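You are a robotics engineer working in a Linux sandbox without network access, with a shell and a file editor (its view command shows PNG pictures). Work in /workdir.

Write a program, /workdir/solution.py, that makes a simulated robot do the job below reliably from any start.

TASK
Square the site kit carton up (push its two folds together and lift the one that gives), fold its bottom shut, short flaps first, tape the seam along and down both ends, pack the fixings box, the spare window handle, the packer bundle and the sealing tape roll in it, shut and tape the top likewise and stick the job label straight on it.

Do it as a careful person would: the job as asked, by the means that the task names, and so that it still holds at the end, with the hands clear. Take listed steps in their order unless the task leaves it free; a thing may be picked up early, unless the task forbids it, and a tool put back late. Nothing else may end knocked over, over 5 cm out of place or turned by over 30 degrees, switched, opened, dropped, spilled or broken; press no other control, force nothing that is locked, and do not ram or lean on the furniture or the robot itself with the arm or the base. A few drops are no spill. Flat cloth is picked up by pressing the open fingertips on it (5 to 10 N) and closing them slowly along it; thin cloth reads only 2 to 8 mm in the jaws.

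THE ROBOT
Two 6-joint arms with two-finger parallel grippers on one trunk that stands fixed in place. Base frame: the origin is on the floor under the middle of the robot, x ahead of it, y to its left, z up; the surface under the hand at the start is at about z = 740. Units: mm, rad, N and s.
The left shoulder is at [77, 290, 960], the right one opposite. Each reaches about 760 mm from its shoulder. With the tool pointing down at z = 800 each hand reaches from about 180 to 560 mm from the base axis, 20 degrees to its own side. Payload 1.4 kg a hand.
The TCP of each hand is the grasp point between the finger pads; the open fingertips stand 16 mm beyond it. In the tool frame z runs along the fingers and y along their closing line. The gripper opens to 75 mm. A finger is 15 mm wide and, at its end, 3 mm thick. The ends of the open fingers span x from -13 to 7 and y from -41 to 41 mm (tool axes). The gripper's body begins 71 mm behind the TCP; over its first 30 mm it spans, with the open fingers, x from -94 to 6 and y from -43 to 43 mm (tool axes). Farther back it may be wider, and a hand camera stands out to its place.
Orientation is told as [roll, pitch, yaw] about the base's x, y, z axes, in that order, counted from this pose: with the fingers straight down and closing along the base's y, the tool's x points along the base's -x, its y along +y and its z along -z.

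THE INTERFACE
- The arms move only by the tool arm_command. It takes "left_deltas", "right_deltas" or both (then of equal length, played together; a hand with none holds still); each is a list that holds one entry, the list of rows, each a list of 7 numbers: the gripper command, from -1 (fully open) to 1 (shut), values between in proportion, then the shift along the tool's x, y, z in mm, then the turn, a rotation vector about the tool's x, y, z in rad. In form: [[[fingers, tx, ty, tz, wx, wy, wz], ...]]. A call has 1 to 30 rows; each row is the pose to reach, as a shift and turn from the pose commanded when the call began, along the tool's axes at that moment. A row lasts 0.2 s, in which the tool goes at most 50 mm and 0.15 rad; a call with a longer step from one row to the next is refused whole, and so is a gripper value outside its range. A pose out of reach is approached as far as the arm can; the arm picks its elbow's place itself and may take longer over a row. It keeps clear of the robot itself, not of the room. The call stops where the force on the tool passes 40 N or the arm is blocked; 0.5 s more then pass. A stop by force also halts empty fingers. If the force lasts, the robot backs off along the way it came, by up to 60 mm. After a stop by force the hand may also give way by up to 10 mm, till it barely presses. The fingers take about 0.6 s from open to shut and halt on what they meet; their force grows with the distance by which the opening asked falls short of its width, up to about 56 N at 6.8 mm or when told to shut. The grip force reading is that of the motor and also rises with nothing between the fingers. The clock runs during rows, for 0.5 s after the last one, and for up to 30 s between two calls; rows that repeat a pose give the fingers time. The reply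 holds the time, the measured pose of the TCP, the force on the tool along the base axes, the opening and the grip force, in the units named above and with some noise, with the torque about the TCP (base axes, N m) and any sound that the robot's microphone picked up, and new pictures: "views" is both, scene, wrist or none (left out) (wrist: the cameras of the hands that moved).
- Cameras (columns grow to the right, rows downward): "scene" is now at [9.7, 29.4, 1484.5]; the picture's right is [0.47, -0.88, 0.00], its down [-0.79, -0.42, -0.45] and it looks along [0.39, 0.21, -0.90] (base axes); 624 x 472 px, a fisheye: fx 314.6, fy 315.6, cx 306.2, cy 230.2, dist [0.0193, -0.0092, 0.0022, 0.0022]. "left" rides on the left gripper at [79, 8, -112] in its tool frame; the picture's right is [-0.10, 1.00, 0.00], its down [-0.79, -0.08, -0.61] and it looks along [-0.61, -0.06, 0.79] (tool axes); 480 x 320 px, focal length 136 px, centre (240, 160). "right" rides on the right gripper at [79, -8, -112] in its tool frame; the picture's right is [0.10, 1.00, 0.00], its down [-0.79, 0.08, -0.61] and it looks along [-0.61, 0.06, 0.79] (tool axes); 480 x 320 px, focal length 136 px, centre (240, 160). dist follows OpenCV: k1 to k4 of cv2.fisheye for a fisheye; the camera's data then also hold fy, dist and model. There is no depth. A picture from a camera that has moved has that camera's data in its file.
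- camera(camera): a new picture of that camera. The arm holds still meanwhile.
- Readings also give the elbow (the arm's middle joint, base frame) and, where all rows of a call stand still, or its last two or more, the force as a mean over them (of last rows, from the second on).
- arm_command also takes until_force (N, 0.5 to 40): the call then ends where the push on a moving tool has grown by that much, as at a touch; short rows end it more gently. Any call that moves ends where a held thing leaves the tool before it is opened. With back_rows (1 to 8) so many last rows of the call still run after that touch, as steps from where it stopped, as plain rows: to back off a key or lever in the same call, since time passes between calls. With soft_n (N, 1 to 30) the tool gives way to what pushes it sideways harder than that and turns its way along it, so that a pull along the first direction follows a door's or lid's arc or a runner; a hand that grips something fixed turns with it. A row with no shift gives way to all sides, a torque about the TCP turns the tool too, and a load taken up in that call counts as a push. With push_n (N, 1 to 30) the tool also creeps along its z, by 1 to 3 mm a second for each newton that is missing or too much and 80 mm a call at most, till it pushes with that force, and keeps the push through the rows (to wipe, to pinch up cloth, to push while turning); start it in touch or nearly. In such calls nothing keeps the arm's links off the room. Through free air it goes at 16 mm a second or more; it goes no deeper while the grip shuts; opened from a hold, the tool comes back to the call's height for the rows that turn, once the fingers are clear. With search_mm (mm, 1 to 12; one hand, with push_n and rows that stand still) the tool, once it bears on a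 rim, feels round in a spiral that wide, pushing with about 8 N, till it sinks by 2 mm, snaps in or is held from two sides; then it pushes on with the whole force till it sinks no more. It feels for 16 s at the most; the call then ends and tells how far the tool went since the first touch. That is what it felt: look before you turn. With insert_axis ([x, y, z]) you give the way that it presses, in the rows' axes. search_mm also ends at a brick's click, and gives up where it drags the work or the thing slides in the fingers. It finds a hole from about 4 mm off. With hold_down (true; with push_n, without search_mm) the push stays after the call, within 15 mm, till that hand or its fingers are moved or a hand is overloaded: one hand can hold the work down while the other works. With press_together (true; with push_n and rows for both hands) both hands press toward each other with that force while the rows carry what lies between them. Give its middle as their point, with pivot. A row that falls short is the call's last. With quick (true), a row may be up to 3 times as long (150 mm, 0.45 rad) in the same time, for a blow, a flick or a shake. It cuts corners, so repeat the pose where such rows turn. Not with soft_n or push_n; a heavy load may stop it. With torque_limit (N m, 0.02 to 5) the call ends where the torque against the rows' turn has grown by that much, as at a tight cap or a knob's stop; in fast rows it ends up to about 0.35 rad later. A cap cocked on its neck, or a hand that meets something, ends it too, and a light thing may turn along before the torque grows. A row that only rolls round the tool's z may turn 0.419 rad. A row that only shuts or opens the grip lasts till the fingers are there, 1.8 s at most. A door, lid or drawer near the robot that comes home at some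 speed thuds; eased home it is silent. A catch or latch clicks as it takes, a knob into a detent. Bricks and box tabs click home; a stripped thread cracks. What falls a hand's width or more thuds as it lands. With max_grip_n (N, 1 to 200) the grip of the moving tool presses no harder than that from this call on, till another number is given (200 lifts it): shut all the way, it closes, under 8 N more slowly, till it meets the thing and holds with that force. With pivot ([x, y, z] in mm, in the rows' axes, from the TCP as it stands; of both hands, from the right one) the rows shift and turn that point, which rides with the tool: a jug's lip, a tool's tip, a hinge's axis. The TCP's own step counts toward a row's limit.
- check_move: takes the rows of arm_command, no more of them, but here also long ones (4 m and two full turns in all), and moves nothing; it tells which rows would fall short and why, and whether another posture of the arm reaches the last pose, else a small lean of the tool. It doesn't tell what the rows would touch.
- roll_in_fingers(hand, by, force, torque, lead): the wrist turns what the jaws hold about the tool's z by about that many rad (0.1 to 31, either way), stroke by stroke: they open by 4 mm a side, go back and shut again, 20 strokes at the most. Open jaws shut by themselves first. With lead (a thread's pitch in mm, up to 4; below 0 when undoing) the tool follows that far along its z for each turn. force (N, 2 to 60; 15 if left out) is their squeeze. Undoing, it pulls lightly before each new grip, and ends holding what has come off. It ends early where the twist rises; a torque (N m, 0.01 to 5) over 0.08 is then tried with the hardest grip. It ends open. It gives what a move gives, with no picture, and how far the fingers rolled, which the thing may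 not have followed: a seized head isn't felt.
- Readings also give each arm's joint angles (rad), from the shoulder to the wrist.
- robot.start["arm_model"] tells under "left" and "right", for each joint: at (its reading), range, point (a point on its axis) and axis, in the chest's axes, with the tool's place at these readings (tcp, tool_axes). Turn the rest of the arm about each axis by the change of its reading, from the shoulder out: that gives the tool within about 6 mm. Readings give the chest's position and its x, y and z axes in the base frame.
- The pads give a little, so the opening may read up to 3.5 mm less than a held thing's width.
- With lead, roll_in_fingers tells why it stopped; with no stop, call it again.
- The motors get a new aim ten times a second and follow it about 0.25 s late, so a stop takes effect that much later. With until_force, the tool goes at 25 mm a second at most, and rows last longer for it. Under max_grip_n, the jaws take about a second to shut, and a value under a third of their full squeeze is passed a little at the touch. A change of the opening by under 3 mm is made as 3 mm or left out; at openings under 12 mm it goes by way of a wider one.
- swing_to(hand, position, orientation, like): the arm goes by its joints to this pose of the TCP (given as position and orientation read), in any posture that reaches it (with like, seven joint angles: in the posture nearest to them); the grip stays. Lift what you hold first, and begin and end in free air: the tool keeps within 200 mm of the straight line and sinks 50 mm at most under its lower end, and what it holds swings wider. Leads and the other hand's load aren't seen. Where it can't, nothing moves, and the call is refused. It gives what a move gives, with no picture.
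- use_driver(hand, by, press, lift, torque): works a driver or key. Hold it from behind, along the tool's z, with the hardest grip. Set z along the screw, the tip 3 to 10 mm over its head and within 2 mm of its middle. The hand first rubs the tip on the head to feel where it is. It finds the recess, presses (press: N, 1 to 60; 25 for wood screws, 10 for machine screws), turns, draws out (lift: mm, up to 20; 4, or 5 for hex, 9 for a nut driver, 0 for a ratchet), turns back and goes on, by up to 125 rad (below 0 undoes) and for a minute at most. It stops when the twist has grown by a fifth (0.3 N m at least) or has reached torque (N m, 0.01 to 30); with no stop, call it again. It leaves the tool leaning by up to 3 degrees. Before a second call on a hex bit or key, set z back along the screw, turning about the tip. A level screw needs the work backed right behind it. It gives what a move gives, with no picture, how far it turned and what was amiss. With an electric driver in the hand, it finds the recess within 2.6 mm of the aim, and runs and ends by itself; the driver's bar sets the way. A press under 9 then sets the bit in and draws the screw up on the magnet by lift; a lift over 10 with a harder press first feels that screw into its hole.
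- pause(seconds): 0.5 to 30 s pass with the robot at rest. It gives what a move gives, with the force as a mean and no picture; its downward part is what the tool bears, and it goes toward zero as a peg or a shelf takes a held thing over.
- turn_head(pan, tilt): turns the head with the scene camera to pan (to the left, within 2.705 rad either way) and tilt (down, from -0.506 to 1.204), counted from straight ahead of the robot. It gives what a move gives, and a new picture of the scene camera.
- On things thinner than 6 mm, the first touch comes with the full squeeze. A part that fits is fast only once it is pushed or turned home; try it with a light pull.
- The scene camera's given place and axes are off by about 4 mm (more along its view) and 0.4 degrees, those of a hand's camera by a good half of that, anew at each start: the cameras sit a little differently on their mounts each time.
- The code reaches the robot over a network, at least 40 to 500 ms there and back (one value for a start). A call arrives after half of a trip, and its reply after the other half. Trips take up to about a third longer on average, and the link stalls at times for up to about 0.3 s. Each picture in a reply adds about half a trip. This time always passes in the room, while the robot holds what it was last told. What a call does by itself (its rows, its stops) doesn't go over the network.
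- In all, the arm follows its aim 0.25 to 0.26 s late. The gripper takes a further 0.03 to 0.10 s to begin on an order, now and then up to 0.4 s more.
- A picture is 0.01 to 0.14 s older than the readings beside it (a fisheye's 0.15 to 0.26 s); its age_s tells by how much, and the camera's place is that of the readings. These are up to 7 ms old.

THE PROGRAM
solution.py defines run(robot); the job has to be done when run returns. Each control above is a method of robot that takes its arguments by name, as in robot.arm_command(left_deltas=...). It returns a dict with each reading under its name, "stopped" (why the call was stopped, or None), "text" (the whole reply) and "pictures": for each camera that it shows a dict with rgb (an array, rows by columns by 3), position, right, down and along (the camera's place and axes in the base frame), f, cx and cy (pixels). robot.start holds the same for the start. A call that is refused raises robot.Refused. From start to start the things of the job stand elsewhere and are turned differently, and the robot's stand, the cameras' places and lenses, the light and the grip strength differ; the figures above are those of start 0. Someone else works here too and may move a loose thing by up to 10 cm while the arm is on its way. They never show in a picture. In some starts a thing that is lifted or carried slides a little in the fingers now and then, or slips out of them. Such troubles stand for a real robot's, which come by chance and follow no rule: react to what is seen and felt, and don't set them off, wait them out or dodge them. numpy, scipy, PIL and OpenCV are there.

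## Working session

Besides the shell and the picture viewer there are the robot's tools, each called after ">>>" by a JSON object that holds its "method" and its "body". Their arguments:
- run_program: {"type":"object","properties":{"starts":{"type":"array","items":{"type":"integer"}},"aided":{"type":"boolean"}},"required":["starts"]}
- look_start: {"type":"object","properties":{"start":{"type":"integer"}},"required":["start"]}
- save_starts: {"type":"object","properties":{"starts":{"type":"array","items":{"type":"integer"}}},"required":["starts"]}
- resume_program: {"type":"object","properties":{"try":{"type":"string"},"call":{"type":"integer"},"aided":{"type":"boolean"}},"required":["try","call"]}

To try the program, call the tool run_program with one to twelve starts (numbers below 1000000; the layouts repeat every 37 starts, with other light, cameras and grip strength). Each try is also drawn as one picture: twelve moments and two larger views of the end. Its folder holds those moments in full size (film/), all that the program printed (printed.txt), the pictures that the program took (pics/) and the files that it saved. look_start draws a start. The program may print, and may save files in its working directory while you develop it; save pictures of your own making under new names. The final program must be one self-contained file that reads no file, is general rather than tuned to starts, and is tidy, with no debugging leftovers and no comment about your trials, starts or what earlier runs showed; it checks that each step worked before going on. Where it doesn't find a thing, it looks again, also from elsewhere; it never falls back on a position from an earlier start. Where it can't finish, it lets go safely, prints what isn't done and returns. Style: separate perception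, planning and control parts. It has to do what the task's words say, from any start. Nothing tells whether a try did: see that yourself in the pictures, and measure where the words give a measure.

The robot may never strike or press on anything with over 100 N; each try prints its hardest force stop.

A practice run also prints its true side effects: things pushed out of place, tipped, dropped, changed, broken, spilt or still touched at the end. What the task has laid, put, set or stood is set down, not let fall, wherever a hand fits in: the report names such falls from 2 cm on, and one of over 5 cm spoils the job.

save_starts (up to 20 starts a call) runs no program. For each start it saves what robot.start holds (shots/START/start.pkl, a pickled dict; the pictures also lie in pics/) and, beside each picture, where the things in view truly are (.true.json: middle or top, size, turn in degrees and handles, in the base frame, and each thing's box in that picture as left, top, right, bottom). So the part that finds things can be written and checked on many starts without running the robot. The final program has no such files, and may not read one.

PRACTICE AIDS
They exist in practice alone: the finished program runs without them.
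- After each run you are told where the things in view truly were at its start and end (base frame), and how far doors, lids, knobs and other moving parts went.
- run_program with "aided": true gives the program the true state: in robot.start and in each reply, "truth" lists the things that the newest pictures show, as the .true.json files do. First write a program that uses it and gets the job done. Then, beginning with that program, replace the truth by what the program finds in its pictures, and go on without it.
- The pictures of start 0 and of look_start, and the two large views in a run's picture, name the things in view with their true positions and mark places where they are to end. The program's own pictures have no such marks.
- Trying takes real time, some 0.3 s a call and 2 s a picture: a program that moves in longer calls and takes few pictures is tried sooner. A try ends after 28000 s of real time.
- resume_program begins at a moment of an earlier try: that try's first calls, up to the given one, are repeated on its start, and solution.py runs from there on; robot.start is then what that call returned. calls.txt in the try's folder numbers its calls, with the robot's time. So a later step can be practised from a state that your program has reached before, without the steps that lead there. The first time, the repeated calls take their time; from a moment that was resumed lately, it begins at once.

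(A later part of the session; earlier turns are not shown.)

```bash
cd /workdir && cat prog/50_plan.py
```

```text
# --------------------------------------------------------------------------------------
# Planning: free ways, places and grasps
# --------------------------------------------------------------------------------------

def boxes_of(things):
    return [box for thing in things for box in thing.boxes()]


def bench_top(leeway=0.0):
    return [block(BASE, (190, -1200, TABLE - 200), (1200, 1200, TABLE - leeway))]


def clearance(hand, q, on_tool, boxes, other_arm=None):
    balls = arm_balls(hand, q, on_tool)
    gaps = [gap_to_boxes(balls, boxes), gap_to_boxes(balls[:-10], TRUNK)]
    if other_arm is not None:
        gaps.append(gap_between_balls(balls, other_arm))
    return min(gaps)


def route(hand, start, goal, on_tool, boxes, other_arm, margin=30.0):
    """Joint angles to pass through on a free way from start to goal, or None."""
    def room(q):
        return clearance(hand, q, on_tool, boxes, other_arm)

    ends = [(q, room(q) - 3) for q in (start, goal)]

    def free(a, b):
        count = int(np.abs(b - a).max() / 0.05) + 2
        for t in sorted(np.linspace(0, 1, count), key=lambda t: abs(t - 0.5)):
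            q = a + (b - a) * t
            if room(q) < min(margin, *(gap + 40 * np.abs(q - end).max() for end, gap in ends)):
                return False
        return True

    def drawn_back(q, up, back):
        p, R = forward(hand, q)
        return np.clip(inverse(hand, Pose(p + up * UP - back * R[:, 2], R)), *(LIMITS + (0.05, -0.05)).T)

    if free(start, goal):
        return [goal]
    trees = [[[end]] for end in (start, goal)]
    for tree, end in zip(trees, (start, goal)):
        for up, back in ((50, 0), (0, 50), (120, 0), (60, 80), (200, 40)):
            if free(end, drawn_back(end, up, back)):
                tree.append([end, drawn_back(end, up, back)])
    for out, home in itertools.product(*trees):
        if free(out[-1], home[-1]):
            return out[1:] + home[::-1]
    chance = np.random.default_rng(0)
    for n in range(500):
        grown, other = trees[n % 2], trees[1 - n % 2]
        q = start + (goal - start) * chance.random() + chance.normal(size=6) * (0.25 + n / 800)
        way = min(grown, key=lambda way: np.linalg.norm(way[-1] - q))
        if joint_margin(q) > 0.05 and free(way[-1], q):
            grown.append(way + [q])
            for back in sorted(other, key=lambda way: np.linalg.norm(way[-1] - q))[:3]:
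                if free(q, back[-1]):
                    out, home = (grown[-1], back) if n % 2 == 0 else (back, grown[-1])
                    return out[1:] + home[::-1]
    return None


def viewpoints(hand):
    """Poses above the bench, in postures like those of the work, for calibrating a hand."""
    s = SIDE[hand]
    return [Pose(np.array([x, y * s, z]), about_z(yaw * s) @ about_y(-pitch) @ about_x(-lean * s)
                 @ TOOL_DOWN @ about_z(roll * s))
            for x, y, z, yaw, pitch, lean, roll in ((370, 330, 930, -70, 0, 0, 0),
                                                    (330, 150, 940, -10, -10, 0, 0),
                                                    (420, 60, 930, 10, 10, 45, -15),
                                                    (500, 130, 920, -20, 40, 0, -80),
                                                    (470, 200, 920, -10, 35, 0, 85))]


SHUT_HAND = hand_balls(0.0)


def merit(paths, boxes=(), on_tool=SHUT_HAND, room=25.0):
    """1 or more if the hands can follow their paths with ease, 0 or less if they can't."""
    postures, ease = [], math.inf
    for hand, path in paths.items():
        for aim in path:
            postures.append((hand, inverse(hand, aim.pose)))
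            ease = min(ease, joint_margin(postures[-1][1]) / 0.15)
            if ease <= 0:
                return ease
    return min(ease, *(clearance(hand, q, on_tool, boxes) / room for hand, q in postures))


def choose(options, merits, enough=1.0):
    """The first option whose merits are all enough, else the one whose worst merit is best."""
    best = Choice(0.0, None)
    for option in options:
        worst = math.inf
        for value in merits(option):
            worst = min(worst, value)
            if worst <= best.merit:
                break
        if worst > best.merit:
            best = Choice(worst, option)
        if best.merit >= enough:
            break
    return best


def first_good(choices, enough):
    return choose(choices, lambda choice: [choice.merit], enough).option or Choice(0.0, None)


def arms_apart(left, right):
    return min(gap_between_balls(*(arm_balls(hand, inverse(hand, aim.pose), SHUT_HAND)
                                   for hand, aim in zip(SIDE, aims))) for aims in zip(left, right))


def joined(*parts):
    return {hand: [aim for paths in parts for aim in paths.get(hand, ())] for hand in SIDE}


def carried(thing, grasp):
    """The balls of a thing as they ride on a tool that holds it."""
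    return carried_by(seen_from(grasp, BASE), thing.moved(Spot(0, 0, 0)).balls() - (0, 0, TABLE, 0))


def squaring_paths(flat):
    def aim(hand, angle):
        return opening_up(hand, flat.frame, FLAT_FOLDS[hand] - 15 * SIDE[hand] * X * (angle == 0), angle)
    return both(aim, (0, 30, 60, 100, 120, 143))


def hold_path(hand, hold):
    return ([swinging(hand, hold, share) for share in (0.7, 0, 0.5, 1)]
            + [beside(hand, hold), beside(hand, hold, True)])


def fit_hold(hold, boxes):
    """The hold with the pitch that suits each hand best."""
    def merits(hand):
        return lambda pitch: [merit({hand: hold_path(hand, hold._replace(pitches={hand: pitch}))},
                                    boxes, room=15)]

    pitches = {}
    for hand in SIDE:
        tried = (45, 30, 60, 15, 75) if hold.sweep else (65, 50, 80, 35, 95, 20, 110)
        pitches[hand] = choose(tried, merits(hand))
        if pitches[hand].option is None:
            return Choice(0.0, None)
    return Choice(min(choice.merit for choice in pitches.values()),
                  hold._replace(pitches={hand: choice.option for hand, choice in pitches.items()}))


def fit_flap_hold(carton, spot, boxes):
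    def merits(hold):
        aims = [by_the_flap(hold, share) for share in (0, 1, 0.2, 0.35, 0.5, 0.7)]
        yield 2 * merit({"left": aims + [by_the_flap(hold, 0, 55), by_the_flap(hold, 1, 60)]}, boxes)

    return choose((FlapHold(carton, spot, turn, slant) for slant in (0, 8, 16, 24, 30)
                   for turn in (30, 15, 42, 0, 52)), merits)


def short_flap_paths(carton):
    return both(lambda hand, angle: on_short_flap(hand, carton, angle, gap=20 * (angle == 0)), (0, 70, OVERBEND))


def long_flap_paths(carton):
    return joined(both(lambda hand, angle: on_long_flap(hand, carton, angle, gap=25 * (angle < 30)), (20, 50, 90)),
                  {"left": [astride_seam(carton, 70), astride_seam(carton), beside_seam(carton)]})


def taping_paths(carton):
    end, top = TO_END + ROLLER_RADIUS, CARD + ROLLER_RADIUS
    return {"right": [with_roller(carton, (x, 0, z), slope) for x, z, slope in (
        (end + 25, top + 15, 85), (end + 25, top - 60, 88), (78, top, 84), (0, top, 60),
        (-55, top, 43), (-end - 20, top, 43), (-end, top - 60, 43), (-end, top - 60, 62))]}


def label_paths(pinch, feeder):
    frame = label_frame(feeder)
    return {pinch.hand: [pinching(pinch, frame, *LABEL_PEEL[0], back=50)]
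            + [pinching(pinch, frame, *way) for way in LABEL_PEEL[::3]]}


def laying_paths(pinch, carton):
    return {pinch.hand: [pinching(pinch, pinch.target, *LABEL_LAY[0]),
                         pinching(pinch, pinch.target, *LABEL_LAY[-1]),
                         pinching(pinch, pinch.target, *LABEL_LAY[-1], back=55)],
            OTHER[pinch.hand]: [on_label(OTHER[pinch.hand], carton, point(pinch.target, 35, 0, 0), 40)]}


Transfer = namedtuple("Transfer", "hand thing grasp target")
Drag = namedtuple("Drag", "presses thing spot")
Shift = namedtuple("Shift", "hold landed")
HOVER = 60.0
ACROSS, ASLANT = Spot(410, -20, -90), Spot(400, -20, -60)  # for the first flaps, and on the way there
OVER_FLAPS = TABLE + TO_SHUT_FACE + TO_FLAP_EDGES + 20


def grip_paths(hand, frame, grasp, height):
    pose = compose(frame, grasp)
    return {hand: [Aim(pose), Aim(raised(pose, height))]}


def packing_merits(carton):
    for kind in (HANDLE, ROLL, BUNDLE):
        hand, walls = hand_balls(GRIPS[kind].width + 6), open_walls(carton)
        yield choose(itertools.product(grasps(kind), berths(carton, kind, 1)), lambda way: [
            merit(grip_paths("left", way[1], way[0], OVER_FLAPS - way[1].p[2]), walls, hand, 5)]).merit


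def finger_room(thing):
    grip = GRIPS[thing.kind]
    middle, half = np.array([grip.xs[0], grip.y, 0.0]), np.array([30, grip.width / 2 + 28, 1])
    return block(thing.frame, middle - half, middle + half)


def alike(thing):
    """The thing, turned in each way that it looks the same."""
    step = {ROUND: 20, EITHER_END: 180}.get(thing.kind.yaws, 360)
    return [thing.moved(thing.spot._replace(yaw=thing.spot.yaw + turn)) for turn in range(0, 360, step)]


class Planner:
    """Chooses places, holds and grasps among the things as they were last seen."""

    def __init__(self, bench, things):
        self.bench, self.things = bench, things
        self.front, self.left = bench.spot.x - BENCH_DEPTH / 2, bench.spot.y + BENCH_WIDTH / 2

    def obstacles(self, *but):
        return boxes_of(thing for name, thing in self.things.items() if name not in but)

    def around(self, *but):
        return self.obstacles(*but) + bench_top(8)

    def grid(self, xs, ys, yaws, near):
        spots = [Spot(*spot) for spot in itertools.product(xs, ys, yaws)]
        return sorted(spots, key=lambda spot: apart(spot, near) + 2 * abs(spot.yaw - near.yaw))

    def standing_room(self, thing, room=30.0, inside=95.0):
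        """Merit of a place: well within the bench's edge and clear of the other things."""
        own = thing.boxes()
        gaps = [gap_on_bench(a, b) for a in own for b in self.obstacles(thing.kind.name)
                if apart(a.centre, b.centre) < math.hypot(*a.half[:2]) + math.hypot(*b.half[:2]) + 2 * room]
        if thing.kind in CONTENTS:
            footing = 1 - overhang(self.bench, np.vstack([corners(box) for box in own])).max() / 10
        else:
            footing = ramp(-overhang(self.bench, np.mean([box.centre for box in own], axis=0)), 40, inside)
        return min(footing, min(gaps, default=2 * room) / room)

    def transfer(self, thing, targets, options, walls=None, hands=tuple(SIDE)):
        """How to take a thing, with one of some grasps, to one of some frames."""
        around = self.around(thing.kind.name)
        there = walls + self.around(thing.kind.name, "carton") if walls else around
        width = GRIPS[thing.kind].width
        wide, narrow = hand_balls(min(width + 20, WIDE_OPEN)), hand_balls(width + 6)
        best = Choice(0.0, None)
        for grasp, hand in itertools.product(options, hands):
            pick = choose(alike(thing), lambda turned: [
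                merit(grip_paths(hand, turned.frame, grasp, HOVER), around, wide, 8)])
            if pick.merit > best.merit:
                place = choose(targets, lambda target: [merit(grip_paths(
                    hand, target, grasp, OVER_FLAPS - target.p[2] if walls else 45), there, narrow, 5)])
                if min(pick.merit, place.merit) > best.merit:
                    best = Choice(min(pick.merit, place.merit),
                                  Transfer(hand, pick.option, grasp, place.option))
            if best.merit >= 0.85:
                break
        return best

    def parking(self, thing, spots, suits=lambda parked: True, count=60):
        """A transfer to one of the first few spots that are free and that suit."""
        def free(parked):
            return (self.standing_room(parked, 14) >= 1 and all(
                gap_on_bench(finger_room(a), box) > 0 for other in others
                for a, b in ((parked, other), (other, parked)) if a.kind in GRIPS for box in b.boxes()))

        others = [other for other in self.things.values() if other.kind is not thing.kind]
        frames = (parked.frame for parked in map(thing.moved, spots) if free(parked) and suits(parked))
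        return self.transfer(thing, list(itertools.islice(frames, count)), grasps(thing.kind, True))

    def facing_left_arm(self, thing, xs, ys):
        return [Spot(x, y, bearing((x, y, 0) - shoulder("left")) / 2 + turn)
                for y in ys for x in xs for turn in ((0, 180) if thing.kind is HANDLE else (0,))]

    def store(self, thing):
        """Spots to the left of where the carton is worked on, the outermost first."""
        return [spot for spot in self.facing_left_arm(thing, range(int(self.front) + 30, 590, 15),
                                                      range(min(int(self.left) - 20, 400), 160, -12))
                if not self.in_the_way(thing.moved(spot), 8)]

    def in_the_way(self, thing, margin=0.0):
        nearest = min(solid.points[:, 1].min() for solid in thing.solids())
        return nearest < np.clip(self.left - 175, 135, 215) + margin

    def clearing(self):
        """The next transfer or drag that makes room for the work, or None if there is none."""
        def away(thing):
            return apart(thing.spot, shoulder("left"))

        def ways():
            for thing in strays:
                yield self.parking(thing, self.store(thing))
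            for thing in (thing for thing in strays if away(thing) > 500):
                near = self.facing_left_arm(thing, range(int(self.front) + 30, 480, 20), range(140, -41, -20))
                yield self.parking(thing, near, count=150)
                for aside in (40, 20, 0, -20, 60, -40):
                    yield self.drag(thing, Spot(thing.spot.x - 110, thing.spot.y + aside, thing.spot.yaw))

        strays = sorted((thing for thing in self.things.values() if thing.kind in CONTENTS
                         and (self.in_the_way(thing) or away(thing) > 570)), key=away)
        return first_good(ways(), 0.5).option

    def into_carton(self, thing, side):
        carton = self.things["carton"]
        return self.transfer(thing, berths(carton, thing.kind, side), grasps(thing.kind),
                             open_walls(carton), ("left",))

    def handle_side(self):
        return max((1, -1), key=lambda side: self.into_carton(self.things[HANDLE.name], side).merit)

    def packing(self, kind, side):
        """The transfer of a thing into the carton, or else to where it can be taken better."""
        thing = self.things[kind.name]
        best = self.into_carton(thing, side)
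        if best.merit < 0.35:
            spots = self.facing_left_arm(thing, range(int(self.front) + 30, 500, 30),
                                         range(min(int(self.left) - 25, 400), 120, -30))
            nearer = self.parking(thing, spots, lambda parked: self.into_carton(parked, side).merit > best.merit + 0.2, 4)
            best = nearer if nearer.option else best
        return best.option_or("no way is found to pack the " + kind.name)

    def to_hand(self, gun):
        return merit(grip_paths("right", gun.frame, TAPING_GRASP, HOVER), self.around(GUN.name), hand_balls(47), 10)

    def gun_to_hand(self, home):
        """A transfer that lays the gun so that it can be taken for taping."""
        spots = [Spot(x, y, bearing((x, y, 0) - shoulder("right")) + turn)
                 for x in range(int(self.front) + 50, 520, 25) for y in range(-700, -359, 25)
                 for turn in (75, 90, 105)]
        spots.sort(key=lambda spot: apart(spot, home) + spot.y)
        return self.parking(self.things[GUN.name], spots, lambda gun: self.to_hand(gun) >= 1.3, 25)

    def gun_home(self, home):
        """A transfer to the gun's own place, or as little short of it as the arm's reach demands."""
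        gun, out = self.things[GUN.name], bearing(pose_of(home).p - shoulder("right"))
        turn = np.clip(wrap(out - home.yaw), -1, 1)
        spots = [Spot(*(pose_of(home).p - short * heading(out))[:2], home.yaw + 0.6 * short * turn)
                 for short in (0, 10, 20)]
        return self.transfer(gun, [pose_of(spot) for spot in spots], grasps(GUN, True), hands=("right",))

    def spot_for(self, thing, merits, spots):
        """Where the thing is now if that will do, else the first of the spots that suits well."""
        here = choose([thing], merits)
        if here.merit >= 0.6:
            return thing.spot
        best = choose((thing.moved(spot) for spot in spots), merits)
        return (best if best.merit > 1.6 * here.merit else here).option_or(
            "no place suits the " + thing.kind.name).spot

    def carton_spots(self, yaws, near):
        xs = [x for x in range(360, 520, 15) if x >= self.front + 55][:6]
        return self.grid(xs, range(-160, 161, 20), yaws, near)

    def squaring_spot(self, flat):
        boxes = self.obstacles("carton")

        def merits(there):
            ends = np.array([point(there.frame, *FLAT_FOLDS[hand] - 25 * SIDE[hand] * X) for hand in SIDE])
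            yield -overhang(self.bench, ends).max() / 10
            yield merit(squaring_paths(there), boxes, room=15)
            yield self.standing_room(there._replace(angles=(125.0,)), 10)
            yield fit_flap_hold(there._replace(angles=(90.0,)), ASLANT, boxes).merit
            if there is not flat:
                yield self.drag(flat, there.spot).merit

        xs = [x for x in range(380, 520, 20) if x >= self.front + 55][:5]
        yaws = [flat.spot.yaw + wrap(yaw - flat.spot.yaw) for yaw in (-70, -80, -90, -100)]
        return self.spot_for(flat, merits, self.grid(xs, range(-200, 1, 25), yaws, flat.spot))

    def drag(self, thing, spot):
        """Which hands press where, and how pitched, to slide a thing to a spot."""
        def path(press):
            return [pressing_on(press, way[k], up) for k, up in ((0, 40), (0, 0), (2, 0), (4, 0), (4, 40))]

        def pressing(places):
            found = [choose((Press(hand, place, pitch, roll * SIDE[hand]) for pitch in (10, 22, 34, 45, 55, 62)
                             for roll in (1, -1)), lambda press: [merit({hand: path(press)}, boxes, room=12)])
                     for hand, place in places.items()]
            worst = min(choice.merit for choice in found)
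            if worst > 0 and len(found) == 2:
                worst = min(worst, arms_apart(*(path(choice.option) for choice in found)) / 20)
            return Choice(worst, Drag([choice.option for choice in found], thing, spot))

        boxes = self.obstacles(thing.kind.name)
        way = [between(thing.spot, spot, share) for share in np.linspace(0, 1, 5)]
        free = min(self.standing_room(thing.moved(step), 10) for step in way[1:])
        if free < min(self.standing_room(thing, 10), 0.5) - 0.1:
            return Choice(0.0, None)
        return first_good(map(pressing, press_places(thing, spot)), 1.0)

    def shift(self, hold_to, landings, merits=lambda landed: ()):
        """The best of some ways for the carton to land, with the hold that takes it there."""
        def all_merits(landed):
            yield self.standing_room(landed)
            yield fit_hold(hold_to(landed.spot), boxes).merit
            yield from merits(landed)

        boxes = self.around("carton")
        best = choose(landings, all_merits)
        return best._replace(option=best.option and Shift(
            fit_hold(hold_to(best.option.spot), boxes).option, best.option))

    def stand_up(self, lying):
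        """Stands the carton where its first flaps can be folded, or else on the way there."""
        def landing(near, merits):
            def all_merits(landed):
                yield from merits(landed)
                yield self.by_flap(lying, landed).merit

            spots = self.carton_spots((near.yaw, near.yaw + 10), near)[:120]
            return choose((Thing(UPSIDE_DOWN, spot, OPEN) for spot in spots), all_merits)

        ways = (ACROSS, self.short_flap_merits), (ASLANT, lambda landed: [self.standing_room(landed)])
        best = first_good(itertools.starmap(landing, ways), 0.8)
        return self.by_flap(lying, best.option_or("no place is found to stand the carton"))

    def by_flap(self, carton, landed):
        best = fit_flap_hold(carton, landed.spot, self.obstacles("carton"))
        return best._replace(option=best.option and Shift(best.option, landed))

    def carry(self, carton, spot):
        """The first of one or two shifts that take the standing carton to a spot."""
        def straight(start):
            return self.shift(functools.partial(carrying, start, by_ends=False), [start.moved(spot)])

        if carton.kind is UPSIDE_DOWN and max(carton.angles[2:]) < 15:
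            best = self.by_flap(carton, carton.moved(spot))
            if best.merit >= 0.5:
                return best
        best = straight(carton)
        halfway = between(carton.spot, spot, 0.5)
        by_ends = carton.spot.yaw < -50
        if best.merit < 0.5:
            stops = self.carton_spots((-38, -46, -54) if by_ends else (halfway.yaw,), halfway)[:120]
            best = max(best, self.shift(functools.partial(carrying, carton, by_ends=by_ends),
                                        map(carton.moved, stops), lambda stop: [straight(stop).merit]),
                       key=lambda choice: choice.merit)
        return best

    def short_flap_merits(self, carton):
        yield self.standing_room(carton, inside=68.0)
        yield merit(short_flap_paths(carton), self.around("carton"))

    def crease(self, carton, side):
        def merits(crease):
            ways = (0, 55), (0, 0), (CREASED, 0), (CREASE_REST, 55)
            yield merit({crease.hand: [creasing(crease, carton, *way) for way in ways]}, self.around("carton"))

        hands = ("right", "left")[::side]
        return choose((Crease(hand, side, turn) for turn in (20, 35, 50) for hand in hands), merits)

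    def folding_spot(self, carton):
        def merits(there):
            yield from self.short_flap_merits(there)
            if there is not carton:
                yield self.by_flap(carton, there).merit

        if carton.kind is UPRIGHT:
            return self.taping_spot(carton)
        return self.spot_for(carton, merits, self.carton_spots((-80, -90, -98), ACROSS))

    def taping_spot(self, carton):
        gun = np.vstack([carried(Thing(GUN, carton.spot), TAPING_GRASP), hand_balls(GRIPS[GUN].width)])

        def merits(carton):
            yield self.standing_room(carton)
            if carton.kind is UPRIGHT:
                yield merit(short_flap_paths(carton), self.around("carton"))
            yield merit(long_flap_paths(carton), self.around("carton"))
            yield from (self.crease(carton, side).merit for side in uncreased(carton))
            yield merit(taping_paths(carton), self.around("carton", GUN.name), gun)

        return self.spot_for(carton, merits, self.carton_spots((-14, -19, -24, -30), carton.spot))

    def packing_spot(self, carton):
        def merits(carton):
            yield self.standing_room(carton)
            yield from packing_merits(carton)

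        return self.spot_for(carton, merits, self.carton_spots((-20,), carton.spot))

    def tip_on_end(self, carton):
        spots = self.carton_spots((-12, 0), Spot(420, carton.spot.y / 2, -12))[:90]
        return self.shift(functools.partial(tipping_on_end, carton), (Thing(ON_END, spot) for spot in spots),
                          lambda on_end: [fit_hold(tipping_upright(on_end, on_end.spot), self.around("carton")).merit])

    def tip_upright(self, carton):
        spots = self.carton_spots((-20, -10, 0), Spot(400, carton.spot.y, -20))[:90]
        return self.shift(functools.partial(tipping_upright, carton),
                          (Thing(UPRIGHT, spot, OPEN) for spot in spots))

    def labelling(self, carton):
        feeder, fixed = self.things[FEEDER.name], self.around("carton")
        around = boxes_of([carton, self.things[LEAFLET.name]]) + bench_top(8)

        def merits(pinch):
            yield merit(laying_paths(pinch, carton), fixed, room=15)
            yield merit(label_paths(pinch, feeder), around, hand_balls(30), 15)

        return choose((Pinch(hand, turn, roll, target)
                       for turn in (0, -15, 15, -30, 30, -45, 45, -60, 60) for hand in SIDE
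                       for roll in (1, -1) for target in label_places(carton)), merits)

    def labelling_spot(self, carton):
        def merits(carton):
            yield self.standing_room(carton, 15)
            yield self.labelling(carton).merit

        return self.spot_for(carton, merits, self.carton_spots((-25, 0), carton.spot)[::3])
```

```bash
cd /workdir && cat prog/45_moves.py prog/60_control.py
```

```text
# --------------------------------------------------------------------------------------
# Planning: how the hands work on the things
# --------------------------------------------------------------------------------------

NO_FORCE = np.zeros(3)


class Aim(namedtuple("Aim", "pose force at", defaults=[NO_FORCE, None])):
    """A pose of the tool in which it pushes with a force at a point, by default at the TCP."""

    @property
    def point(self):
        return self.pose.p if self.at is None else self.at

    def shifted(self, by):
        return Aim(Pose(self.pose.p + by, self.pose.R), self.force, self.point + by)


def touching(frame, place, along, closing, force=NO_FORCE, contact=FINGERTIP):
    """The aim that brings a point of the tool to a place; all but that point are in the frame."""
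    R, at = frame.R @ tool_axes(along, closing), point(frame, *place)
    return Aim(Pose(at - R @ contact, R), frame.R @ force, at)


def both(aim, values):
    """A path for each hand, with one aim for each of the values."""
    return {hand: [aim(hand, value) for value in values] for hand in SIDE}


# Squaring up: the left fingertips stop the fold that stays, the right ones lift the other.

FLAT_FOLDS = {"left": -LENGTH / 2 * X, "right": (LENGTH / 2 + WIDTH) * X}


def at_fold(hand, frame, place, push=0.0, down=0.0):
    s = SIDE[hand]
    return touching(frame, place, leaning(35 if s > 0 else -12, 6), -X, (s * push, 0, -down))


def before_fold(hand, lying):
    angle = lying.angles[0] if hand == "right" and lying.angles[0] >= 12 else 0
    aim = opening_up(hand, lying.frame, FLAT_FOLDS[hand] - 22 * SIDE[hand] * X, angle)
    return Aim(raised(aim.pose, 0 if angle else 50))


def opening_up(hand, frame, start, angle):
    """The aim when the walls stand at an angle; start is where the fingertips met their fold."""
    def by_angle(*pairs):
        return np.interp(angle, pairs[::2], pairs[1::2])

    wall, normal = np.array([cos(angle), 0, sin(angle)]), np.array([-sin(angle), 0, cos(angle)])
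    force = by_angle(0, 1, 55, 4) * normal - by_angle(0, 18, 10, 16, 30, 9, 60, 6, 105, 5, 145, 2) * wall
    if hand == "right":
        return touching(frame, start + WIDTH * (wall - X),
                        leaning(by_angle(30, -12, 100, 25), by_angle(30, 6, 100, 24)), -X, force,
                        FINGERTIP + by_angle(20, 0, 70, 20) * np.array([0, 0.42, -1]))
    return touching(frame, start + max(angle - 100, 0) * np.array([-4, 0, 2.5]),
                    leaning(by_angle(40, 35, 90, 50), 7), -X,
                    (-force[0], 0, -4) if angle <= 100 else NO_FORCE)


# Moving the open carton, which a squeeze would skew: the left hand pinches a long bottom flap,
# turned in the flap's plane. Where it can't come level with the flap, it starts at a slant.

FlapHold = namedtuple("FlapHold", "carton spot turn slant")


def by_the_flap(hold, share, back=0.0, weight=0.0):
    """The aim at a share of the way from where the carton lies or stands to standing at the spot."""
    start, lying = hold.carton.spot, 90.0 * (hold.carton.kind is LYING)
    if lying:
        start = Spot(*point(hold.carton.frame, WIDTH * cos(hold.carton.angles[0]), 0, 0)[:2], start.yaw)
    tipped = np.interp(share, (0, 0.7), (lying, 0))
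    height = (TO_SIDE * sin(tipped) + TO_FLAP_EDGES * cos(tipped)
              + np.interp(share, (0.1, 0.3, 0.8, 1), (0, 25, 25, 0)))
    level = pose_of(between(start, hold.spot, np.interp(share, (0.2, 0.8), (0, 1))), TABLE + height)
    slanted = level.R @ about_x(min(tipped, lying - hold.slant) if lying else 0)
    pinched = point(level, *about_x(tipped) @ (0, (WIDTH + CARD) / 2, HEIGHT / 2 + FLAP - 20))
    return Aim(Pose(pinched + back * slanted @ UP, slanted @ tool_axes(leaning(hold.turn, 0), Y)),
               weight * UP, level.p)


# Turning over and carrying: the carton hangs between the two shut grippers' tips and swings
# about them. A pivot is a frame between the tips, with its y axis towards the left hand.

Hold = namedtuple("Hold", "start end half lift sweep pitches", defaults=[0.0, None])
SWEEP = 60.0  # how far the tools pitch along with a carton that swings


def clamping(hand, pivot, half, pitch, squeeze=0.0, bear=0.0):
    s = SIDE[hand]
    return touching(pivot, s * half * Y, (cos(pitch), -0.85 * s, -sin(pitch)), Y, (0, -s * squeeze, bear))


def swinging(hand, hold, share, squeeze=0.0, weight=0.0):
    """The aim at a share of the way from lifting the carton to setting it down."""
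    top = hold.end.p[2] + hold.lift
    pivot = blend(hold.start, hold.end, np.interp(share, (0.1, 0.75), (0, 1)))
    pivot.p[2] = np.interp(share, (0, 0.5 if hold.sweep else 0.15, 0.75, 1),
                           (hold.start.p[2], top, top, hold.end.p[2]))
    pitch = hold.pitches[hand] + np.interp(share, (0.1, 0.7), (0, hold.sweep))
    return clamping(hand, pivot, hold.half, pitch, squeeze,
                    np.interp(share, (0, 0.1, 0.9, 1), (0, weight / 2, weight / 2, -1)))


def beside(hand, hold, at_end=False):
    """A fingertip's width from the carton, before the hold or after it."""
    return clamping(hand, hold[at_end], hold.half + 28, hold.pitches[hand] + at_end * hold.sweep)


def pivot_in(thing, place, turn=0.0):
    return compose(thing.frame, Pose(np.array(place, float), about_z(turn)))


BALANCE = 12.0  # from the walls' middle towards the open flaps, once the bottom is shut


def tipping_on_end(carton, spot):
    return Hold(pivot_in(carton, (-70, 0, TO_FLAP_EDGES - BALANCE)),
                pivot_in(Thing(ON_END, spot), (-BALANCE, 0, TO_END + 70)),
                TO_SIDE, 41.0, SWEEP)


def tipping_upright(carton, spot):
    lever = BALANCE + 32
    return Hold(pivot_in(carton, (-lever, 0, TO_END)), pose_of(spot, TABLE + TO_SHUT_FACE + lever),
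                TO_SIDE, 68.0, SWEEP)


def carrying(carton, spot, by_ends):
    place, turn = (0, 0, WALL_MIDDLE[carton.kind] + 25), 90 if by_ends else 0
    return Hold(pivot_in(carton, place, turn), pivot_in(carton.moved(spot), place, turn),
                TO_END if by_ends else TO_SIDE, 10.0)


# Folding the flaps, both of a pair at once so that the pushes cancel out.

OVERBEND = 150.0  # the short flaps spring back by two fifths of this


def on_short_flap(hand, carton, angle, push=0.0, gap=0.0):
    """The open tube stands across, so that the pads' ends can push: they don't slide, which
    would let it skew. Later the left hand has the near flap, the right hand the far one."""
    end, share = -SIDE[hand] * X, min(angle / 135, 1)
    along, face = flap_axes(end, angle)
    place = (LENGTH / 2 * end + (SHORT_HINGE - HEIGHT / 2) * UP + (CARD + 1.5 + gap) * face
             + np.interp(angle, (45, 120), (58, 47)) * along)
    if carton.kind is UPSIDE_DOWN:
        tilt = np.interp(angle, (0, 60, 150), (38, 30, 12))
        return touching(rim(carton), place - 28 * Y, leaning(SIDE[hand] * tilt, 5), -X, -push * face)
    if hand == "left":
        return touching(rim(carton), place, leaning(40 - 23 * share, 0), Y, -push * face,
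                        (-9, 0, 16))
    return touching(rim(carton), place + 22 * min(2 * share, 1) * Y, leaning(-10 * share, 35 - 11 * share),
                    heading(180 + 45 * share), -push * face)


# A long flap's new crease is stiff and then gives way suddenly, so that the carton would slide
# off between two pushes. Each is first broken by a hand that pinches the flap and bears down.

Crease = namedtuple("Crease", "hand side turn")
CREASED, CREASE_REST, LONG_FLAP_REST = 48.0, 22.0, 53.0


def creasing(crease, carton, angle, back=0.0, down=0.0):
    along, face = flap_axes(crease.side * Y, angle)
    place = crease.side * WIDTH / 2 * Y + CARD / 2 * face + (FLAP - 20 + back) * along
    aim = touching(rim(carton), place, sin(crease.turn) * X - cos(crease.turn) * along,
                   crease.side * face, contact=np.zeros(3))
    return Aim(aim.pose, -down * UP, rim(carton).p)


def on_long_flap(hand, carton, angle, push=0.0, gap=0.0):
    side = SIDE[hand] * Y
    along, face = flap_axes(side, angle)
    place = WIDTH / 2 * side - 10 * X + (CARD + 1.5 + gap) * face + np.interp(angle, (30, 90), (58, 55)) * along
    return touching(rim(carton), place, leaning(20, -SIDE[hand] * 35), Y, -push * face)


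def astride_seam(carton, up=0.0, down=0.0):
    """The left hand's open fingertips, one on each long flap."""
    return touching(rim(carton), (0, 0, CARD + up), leaning(45, 0), Y, -down * UP, (5, 0, 16))


def beside_seam(carton, up=0.0, down=0.0):
    return touching(rim(carton), (0, 52, CARD + up), leaning(10, -50), Y, -down * UP)


# Taping: the gun's roller runs up the far end, along the seam and down the near end.

ROLLER, ROLLER_RADIUS = np.array([141.5, -50.5, 29.0]), 12.0
TAPING_GRASP = Pose(np.array([-55.0, -16.5, 26.0]), tool_axes(leaning(15, 0), -Y))


def with_roller(carton, place, slope, force=NO_FORCE):
    """The roller's middle at a place in the rim's frame, the handle at a slope above the seam."""
    nose = np.array([cos(slope), 0, -sin(slope)])
    gun = np.array([nose, cross(-Y, nose), -Y]).T
    tool = compose(Pose(np.array(place, float) - gun @ ROLLER, gun), TAPING_GRASP)
    return Aim(compose(rim(carton), tool), rim(carton).R @ force, point(rim(carton), *place))


def seam_slope(x):
    return float(np.interp(x, (-55, 78), (43, 84)))


# Picking things up. For each: its width, where it may be gripped, how far the fingertips stay
# above its base, how far the jaws may lean, the hardest grip that it takes, and its weight.

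Grip = namedtuple("Grip", "width xs y above lean force weight")
GRIPS = {FIXINGS: Grip(50.0, (0, -18, 18, -36, 36), 0.0, 7.0, 16.0, 20.0, 1.5),
         HANDLE: Grip(13.0, (18,), -8.0, 3.0, 24.0, 45.0, 1.5),
         BUNDLE: Grip(29.0, (0, -18, 18, -34, 34), 0.0, 5.0, 18.0, 25.0, 0.6),
         ROLL: Grip(54.0, (0,), 0.0, 6.0, 0.0, 18.0, 0.4),
         GUN: Grip(23.0, (-62,), -16.5, 10.0, 45.0, 200.0, 5.3)}


@functools.cache
def grasps(kind, loose=False):
    """Poses of the tool in a thing's frame, the most upright and central first. Loose ones
    reach farther, but the thing may shift as the jaws close."""
    grip, found = GRIPS[kind], []
    tilts = (0, -15, 15, -30, 30, -45, 45, -60, 60) if loose else (0, -9, 9, -18, 18, -28, 28, -40, 40)
    leans = np.linspace(-grip.lean, grip.lean, 2 * math.ceil(grip.lean / 12) + 1) if loose else (0,)
    for tilt, lean in sorted(itertools.product(tilts, leans), key=lambda pair: abs(pair[0]) + 3 * abs(pair[1])):
        for x, turn in itertools.product(grip.xs, (0, 180)):
            R = about_x(lean) @ about_y(tilt) @ about_z(turn) @ TOOL_DOWN
            lowest = min((R @ (edge, side * grip.width / 2, 16))[2] for edge in (-13, 7) for side in (-1, 1))
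            found.append(Pose(np.array([x, grip.y, grip.above - lowest]), R))
    return found


FLOOR = 2 * CARD + 0.5
BERTHS = {FIXINGS: ((10, 18, 0, 25), -19, 0),  # places along the carton, place across it, height
          HANDLE: ((0, -6, 6, -12, 12, -18, 18, -25, 25), 33, 0),
          BUNDLE: ((0,), 30, 18),  # what lies on top stays clear of the short flaps' swing
          ROLL: ((0, 8, -8, 15), -14, 32)}


def berths(carton, kind, side):
    """Where a thing may lie in the carton: the bundle on the handle, the roll on the box."""
    xs, across, height = BERTHS[kind]
    return [compose(carton.frame, Pose(np.array([x, side * across, FLOOR + height]), about_z(90 - 90 * side)))
            for x in xs]


# Dragging: shut fingertips press on a thing, pitched away from the shoulder, and slide it.

Press = namedtuple("Press", "hand place pitch roll")


def pressing_on(press, spot, up=0.0, down=0.0):
    place = point(pose_of(spot), *press.place) + up * UP
    out = heading(bearing(place - shoulder(press.hand)))
    return touching(BASE, place, sin(press.pitch) * out - cos(press.pitch) * UP, press.roll * out, -down * UP)


def press_places(thing, spot):
    """Where hands may press on a thing: both for the flat carton, so that it can be turned."""
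    if thing.kind is not LYING:
        grip, top = GRIPS[thing.kind], max(points[:, 2].max() for _, points in thing.kind.build())
        return [{hand: (x, grip.y, top)} for hand in SIDE for x in grip.xs]
    yaw, middle = (thing.spot.yaw + spot.yaw) / 2, np.array([WIDTH / 2, 0, 2 * CARD])
    return [{hand: np.clip(middle + SIDE[hand] * half * heading(90 - yaw + skew) - near * heading(-yaw),
                           (-95, -105, 0), (245, 105, 9)) for hand in SIDE}
            for half, near, skew in ((125, 0, 0), (150, 20, 0), (165, 40, 10), (165, 40, 25), (125, 40, -20))]


# Labelling: one hand pinches the label's free end and lays it, the other presses it on.

Pinch = namedtuple("Pinch", "hand turn roll target")
LABEL_PEEL = ((0, 0, 10), (0, 16, 10), (7, 46, 10), (7, 96, 10))  # along, up, tilt
LABEL_LAY = ((9, 80, 5), (9, 45, 5), (6, 30, 12), (2, 16, 20), (0, 8, 26))


def label_frame(feeder):
    return pose_of(feeder.spot, TABLE + FEEDER_HEIGHT)


def label_places(carton):
    """On either long flap, half way along it, and either way round."""
    return [compose(rim(carton), Pose(np.array([0, y, CARD]), about_z(yaw)))
            for y in (33, -33) for yaw in (0, 180)]


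def pinching(pinch, frame, x, up, tilt, back=0.0):
    """The jaws above and below the free end of a label that would lie in that frame."""
    along = cos(tilt) * heading(pinch.turn) - sin(tilt) * UP
    place = np.array([x - LABEL_LENGTH / 2, -22 * sin(pinch.turn), up]) - back * along
    return touching(frame, place, along, pinch.roll * UP, contact=np.zeros(3))


def on_label(hand, carton, place, up=0.0, down=0.0):
    local = rim(carton).R.T @ (place - rim(carton).p)
    return touching(rim(carton), local + up * UP, leaning(8, -35 * SIDE[hand]), Y, -down * UP)
# --------------------------------------------------------------------------------------
# Control
# --------------------------------------------------------------------------------------

Load = namedtuple("Load", "weight centre balls")  # what a hand carries, in its tool's axes
NOTHING = Load(0.0, np.zeros(3), np.zeros((0, 4)))


class Arms:
    """Moves the hands to true poses, making up for their errors and for their softness."""

    def __init__(self, robot):
        self.robot = robot
        self.reply = robot.start
        self.calibration = {hand: Calibration.of(np.zeros(15)) for hand in SIDE}
        self.told = {hand: self.read(hand) for hand in SIDE}
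        self.asked = {hand: min(self.opening(hand), WIDE_OPEN) for hand in SIDE}
        self.load = dict.fromkeys(SIDE, NOTHING)
        self.trim = {hand: np.zeros(3) for hand in SIDE}
        self.unsure = set(SIDE)  # hands whose commanded pose is not known exactly
        self.heard = ""

    def read(self, hand):
        turn = Rotation.from_euler("xyz", self.reply[hand + "_orientation"]).as_matrix()
        return Pose(np.array(self.reply[hand + "_position"], float), turn @ TOOL_DOWN)

    def opening(self, hand):
        return float(self.reply[hand + "_opening"])

    def joints(self, hand):
        return inverse(hand, self.read(hand))

    def pose(self, hand):
        return self.calibration[hand].tool(hand, self.joints(hand))

    def tip(self, hand):
        return point(self.pose(hand), *FINGERTIP)

    def on_tool(self, hand):
        return np.vstack([self.load[hand].balls, hand_balls(max(self.opening(hand), 0.0))])

    def balls(self, hand):
        return arm_balls(hand, inverse(hand, self.pose(hand)), self.on_tool(hand))

    def sag(self, hand, pose):
        weight, centre, _ = self.load[hand]
        return give(hand, inverse(hand, pose), point(pose, *centre)) @ (weight * UP)

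    def felt(self, hand, at):
        """The force that the tool puts on something at a point, from how its joints give way."""
        pose = self.pose(hand)
        bent = inverse(hand, self.told[hand]) - self.joints(hand) - self.sag(hand, pose)
        return np.linalg.lstsq(give(hand, inverse(hand, pose), at) / FRICTION[:, None],
                               bent / FRICTION, rcond=None)[0]

    def order(self, hand, aim):
        """The pose to command for an aim."""
        q = self.calibration[hand].readings(hand, Pose(aim.pose.p + self.trim[hand], aim.pose.R))
        q += self.sag(hand, aim.pose) + give(hand, inverse(hand, aim.pose), aim.point) @ aim.force
        return forward(hand, within_limits(q))

    def play(self, rows, **options):
        for first in range(0, len(rows), 30):
            part, deltas = rows[first:first + 30], {}
            for hand in part[0]:
                p, R = self.told[hand]
                deltas[hand + "_deltas"] = [[[1 - 2 * self.asked[hand] / WIDE_OPEN,
                                              *(R.T @ (row[hand].p - p)).tolist(),
                                              *turn_between(R, row[hand].R).tolist()] for row in part]]
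            self.reply = self.robot.arm_command(**deltas, **options)
            self.told.update(part[-1])
            self.heard += " " + str(self.reply.get("heard") or "")
            short = [f"{key}: {self.reply[key]}" for key in self.reply if "out of reach" in key]
            if self.reply["stopped"] or short:
                self.told = {hand: self.read(hand) for hand in SIDE}
                self.unsure = set(SIDE)
                raise Trouble(self.reply["stopped"] or short[0])

    def move(self, step=20.0, turn=0.1, stay=0, **paths):
        """Takes each hand through its list of aims, in straight lines and in step with the other."""
        last, rows = dict(self.told), []
        for k in range(max(len(path) for path in paths.values())):
            goal = {hand: self.order(hand, path[min(k, len(path) - 1)]) for hand, path in paths.items()}
            count = math.ceil(max(max(np.linalg.norm(goal[hand].p - last[hand].p) / step,
                                      np.linalg.norm(turn_between(last[hand].R, goal[hand].R)) / turn, 1)
                                  for hand in goal))
            rows += [{hand: reachable(hand, blend(last[hand], goal[hand], n / count)) for hand in goal}
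                     for n in range(1, count + 1)]
            last.update(goal)
        self.play(rows + rows[-1:] * stay)

    def reached(self, hand, aim):
        """Where the point of the tool is that the aim is about."""
        return point(self.pose(hand), *aim.pose.R.T @ (aim.point - aim.pose.p))

    def settle(self, hand, aim, tries=4, tolerance=1.5, against=None, step=6.0):
        """Goes to an aim and trims out what friction leaves, but not along the way it pushes."""
        against = unit(aim.force) if aim.force.any() else against
        for _ in range(tries):
            self.move(step, 0.05, 1, **{hand: [aim]})
            miss = aim.point - self.reached(hand, aim)
            if against is not None:
                miss -= (miss @ against) * against
            if np.linalg.norm(miss) < tolerance:
                break
            self.trim[hand] = np.clip(self.trim[hand] + np.clip(0.6 * miss, -6, 6), -25, 25)
        return self.reached(hand, aim)

    def feel(self, hand, aim, way, far, step=4.0):
        """Steps from an aim along a way until the tool no longer follows; gives where that is."""
        last, slow = None, 0
        for distance in np.arange(8, far + 16, step):
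            here = self.settle(hand, aim.shifted(distance * way), 1, 0.0, way)
            slow = slow + 1 if last is not None and (here - last) @ way < 0.3 * step else 0
            if slow == 2:
                return here
            last = here
        raise Trouble(f"the {hand} hand feels nothing where it should")

    def wait(self, seconds):
        self.reply = self.robot.pause(seconds=seconds)

    def relax(self):
        """Stops pushing."""
        for hand in SIDE:
            self.trim[hand] = np.zeros(3)
        self.move(8.0, **{hand: [Aim(self.pose(hand))] for hand in SIDE})

    def fingers(self, force=200.0, **openings):
        if any(abs(self.asked[hand] - opening) > 1 for hand, opening in openings.items()):
            self.asked.update(openings)
            self.play([{hand: self.told[hand] for hand in openings}] * 7, max_grip_n=force)

    def travel(self, hand, goal, boxes):
        """Goes by the joints to a pose, keeping clear of the boxes and of the other arm."""
        self.trim[hand] = np.zeros(3)
        here = within_limits(inverse(hand, self.pose(hand)))
        way = route(hand, here, within_limits(inverse(hand, goal)), self.on_tool(hand), boxes,
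                    self.balls(OTHER[hand]))
        if way is None:
            raise Trouble(f"the {hand} hand finds no free way")
        path = []
        for q in way:
            count = int(np.abs(q - here).max() / 0.11) + 2
            shares = [*np.linspace(0, 1, count + 1)[1:-1], 1 - 0.4 / count, 1]
            path += [Aim(forward(hand, here + (q - here) * share)) for share in shares]
            here = q
        self.move(25.0 if self.load[hand].weight else 45.0, 0.14, 1, **{hand: path})

    def swing(self, hand, goal):
        """Lets the robot find the way, which also makes the commanded pose known exactly."""
        pose = self.order(hand, Aim(goal))
        self.reply = self.robot.swing_to(
            hand=hand, position=pose.p.tolist(), like=np.insert(inverse(hand, pose), 2, 0.0).tolist(),
            orientation=Rotation.from_matrix(pose.R @ TOOL_DOWN).as_euler("xyz").tolist())
        self.told[hand] = pose
        self.unsure.discard(hand)

    def rest(self, boxes, hands=tuple(SIDE)):
        for hand in hands:
            if np.linalg.norm(self.pose(hand).p - resting(hand).p) > 40:
                self.travel(hand, resting(hand), boxes)
            if hand in self.unsure:
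                self.swing(hand, resting(hand))


class Eyes:
    """Takes pictures, with the cameras' places set right."""

    AHEAD = -0.12

    def __init__(self, robot, arms):
        self.robot, self.arms = robot, arms
        self.tints, self.pan, self.head_error = {}, None, {}

    def take(self, name):
        data = self.robot.camera(camera=name)["pictures"][name]
        camera = Camera.of(data)
        balls = np.vstack([self.arms.balls(hand) for hand in SIDE])
        given = camera.pose
        if name in SIDE:
            camera.pose = compose(compose(self.arms.pose(name), seen_from(self.arms.read(name), given)),
                                  self.arms.calibration[name].mount)
        away = np.linalg.norm(balls[:, :3] - camera.pose.p, axis=1) > balls[:, 3] + 60
        picture = Picture(data["rgb"], camera, balls[away], self.tints.get(name))
        self.tints[name] = picture.tint
        return picture, given

    def wrist(self, hand):
        return self.take(hand)[0]

    def sighting(self, hand):
        picture, given = self.take(hand)
        return picture, self.arms.joints(hand), seen_from(self.arms.read(hand), given)

    def head(self, pan=AHEAD):
        if pan != self.pan:
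            self.robot.turn_head(pan=pan, tilt=1.05)
            self.pan = pan
        picture, given = self.take("scene")
        picture.camera = picture.camera.at(compose(given, self.head_error or BASE))
        return picture

    def bench(self):
        """Finds the bench, and by it the head camera's error."""
        for pan in (self.AHEAD, -0.5, 0.3):
            picture = self.head(pan)
            given = picture.camera.pose
            bench, fit = find_bench(picture)
            if fits(fit):
                self.head_error = seen_from(given, picture.camera.pose)
                return bench
        raise Trouble("the bench is not seen")
```

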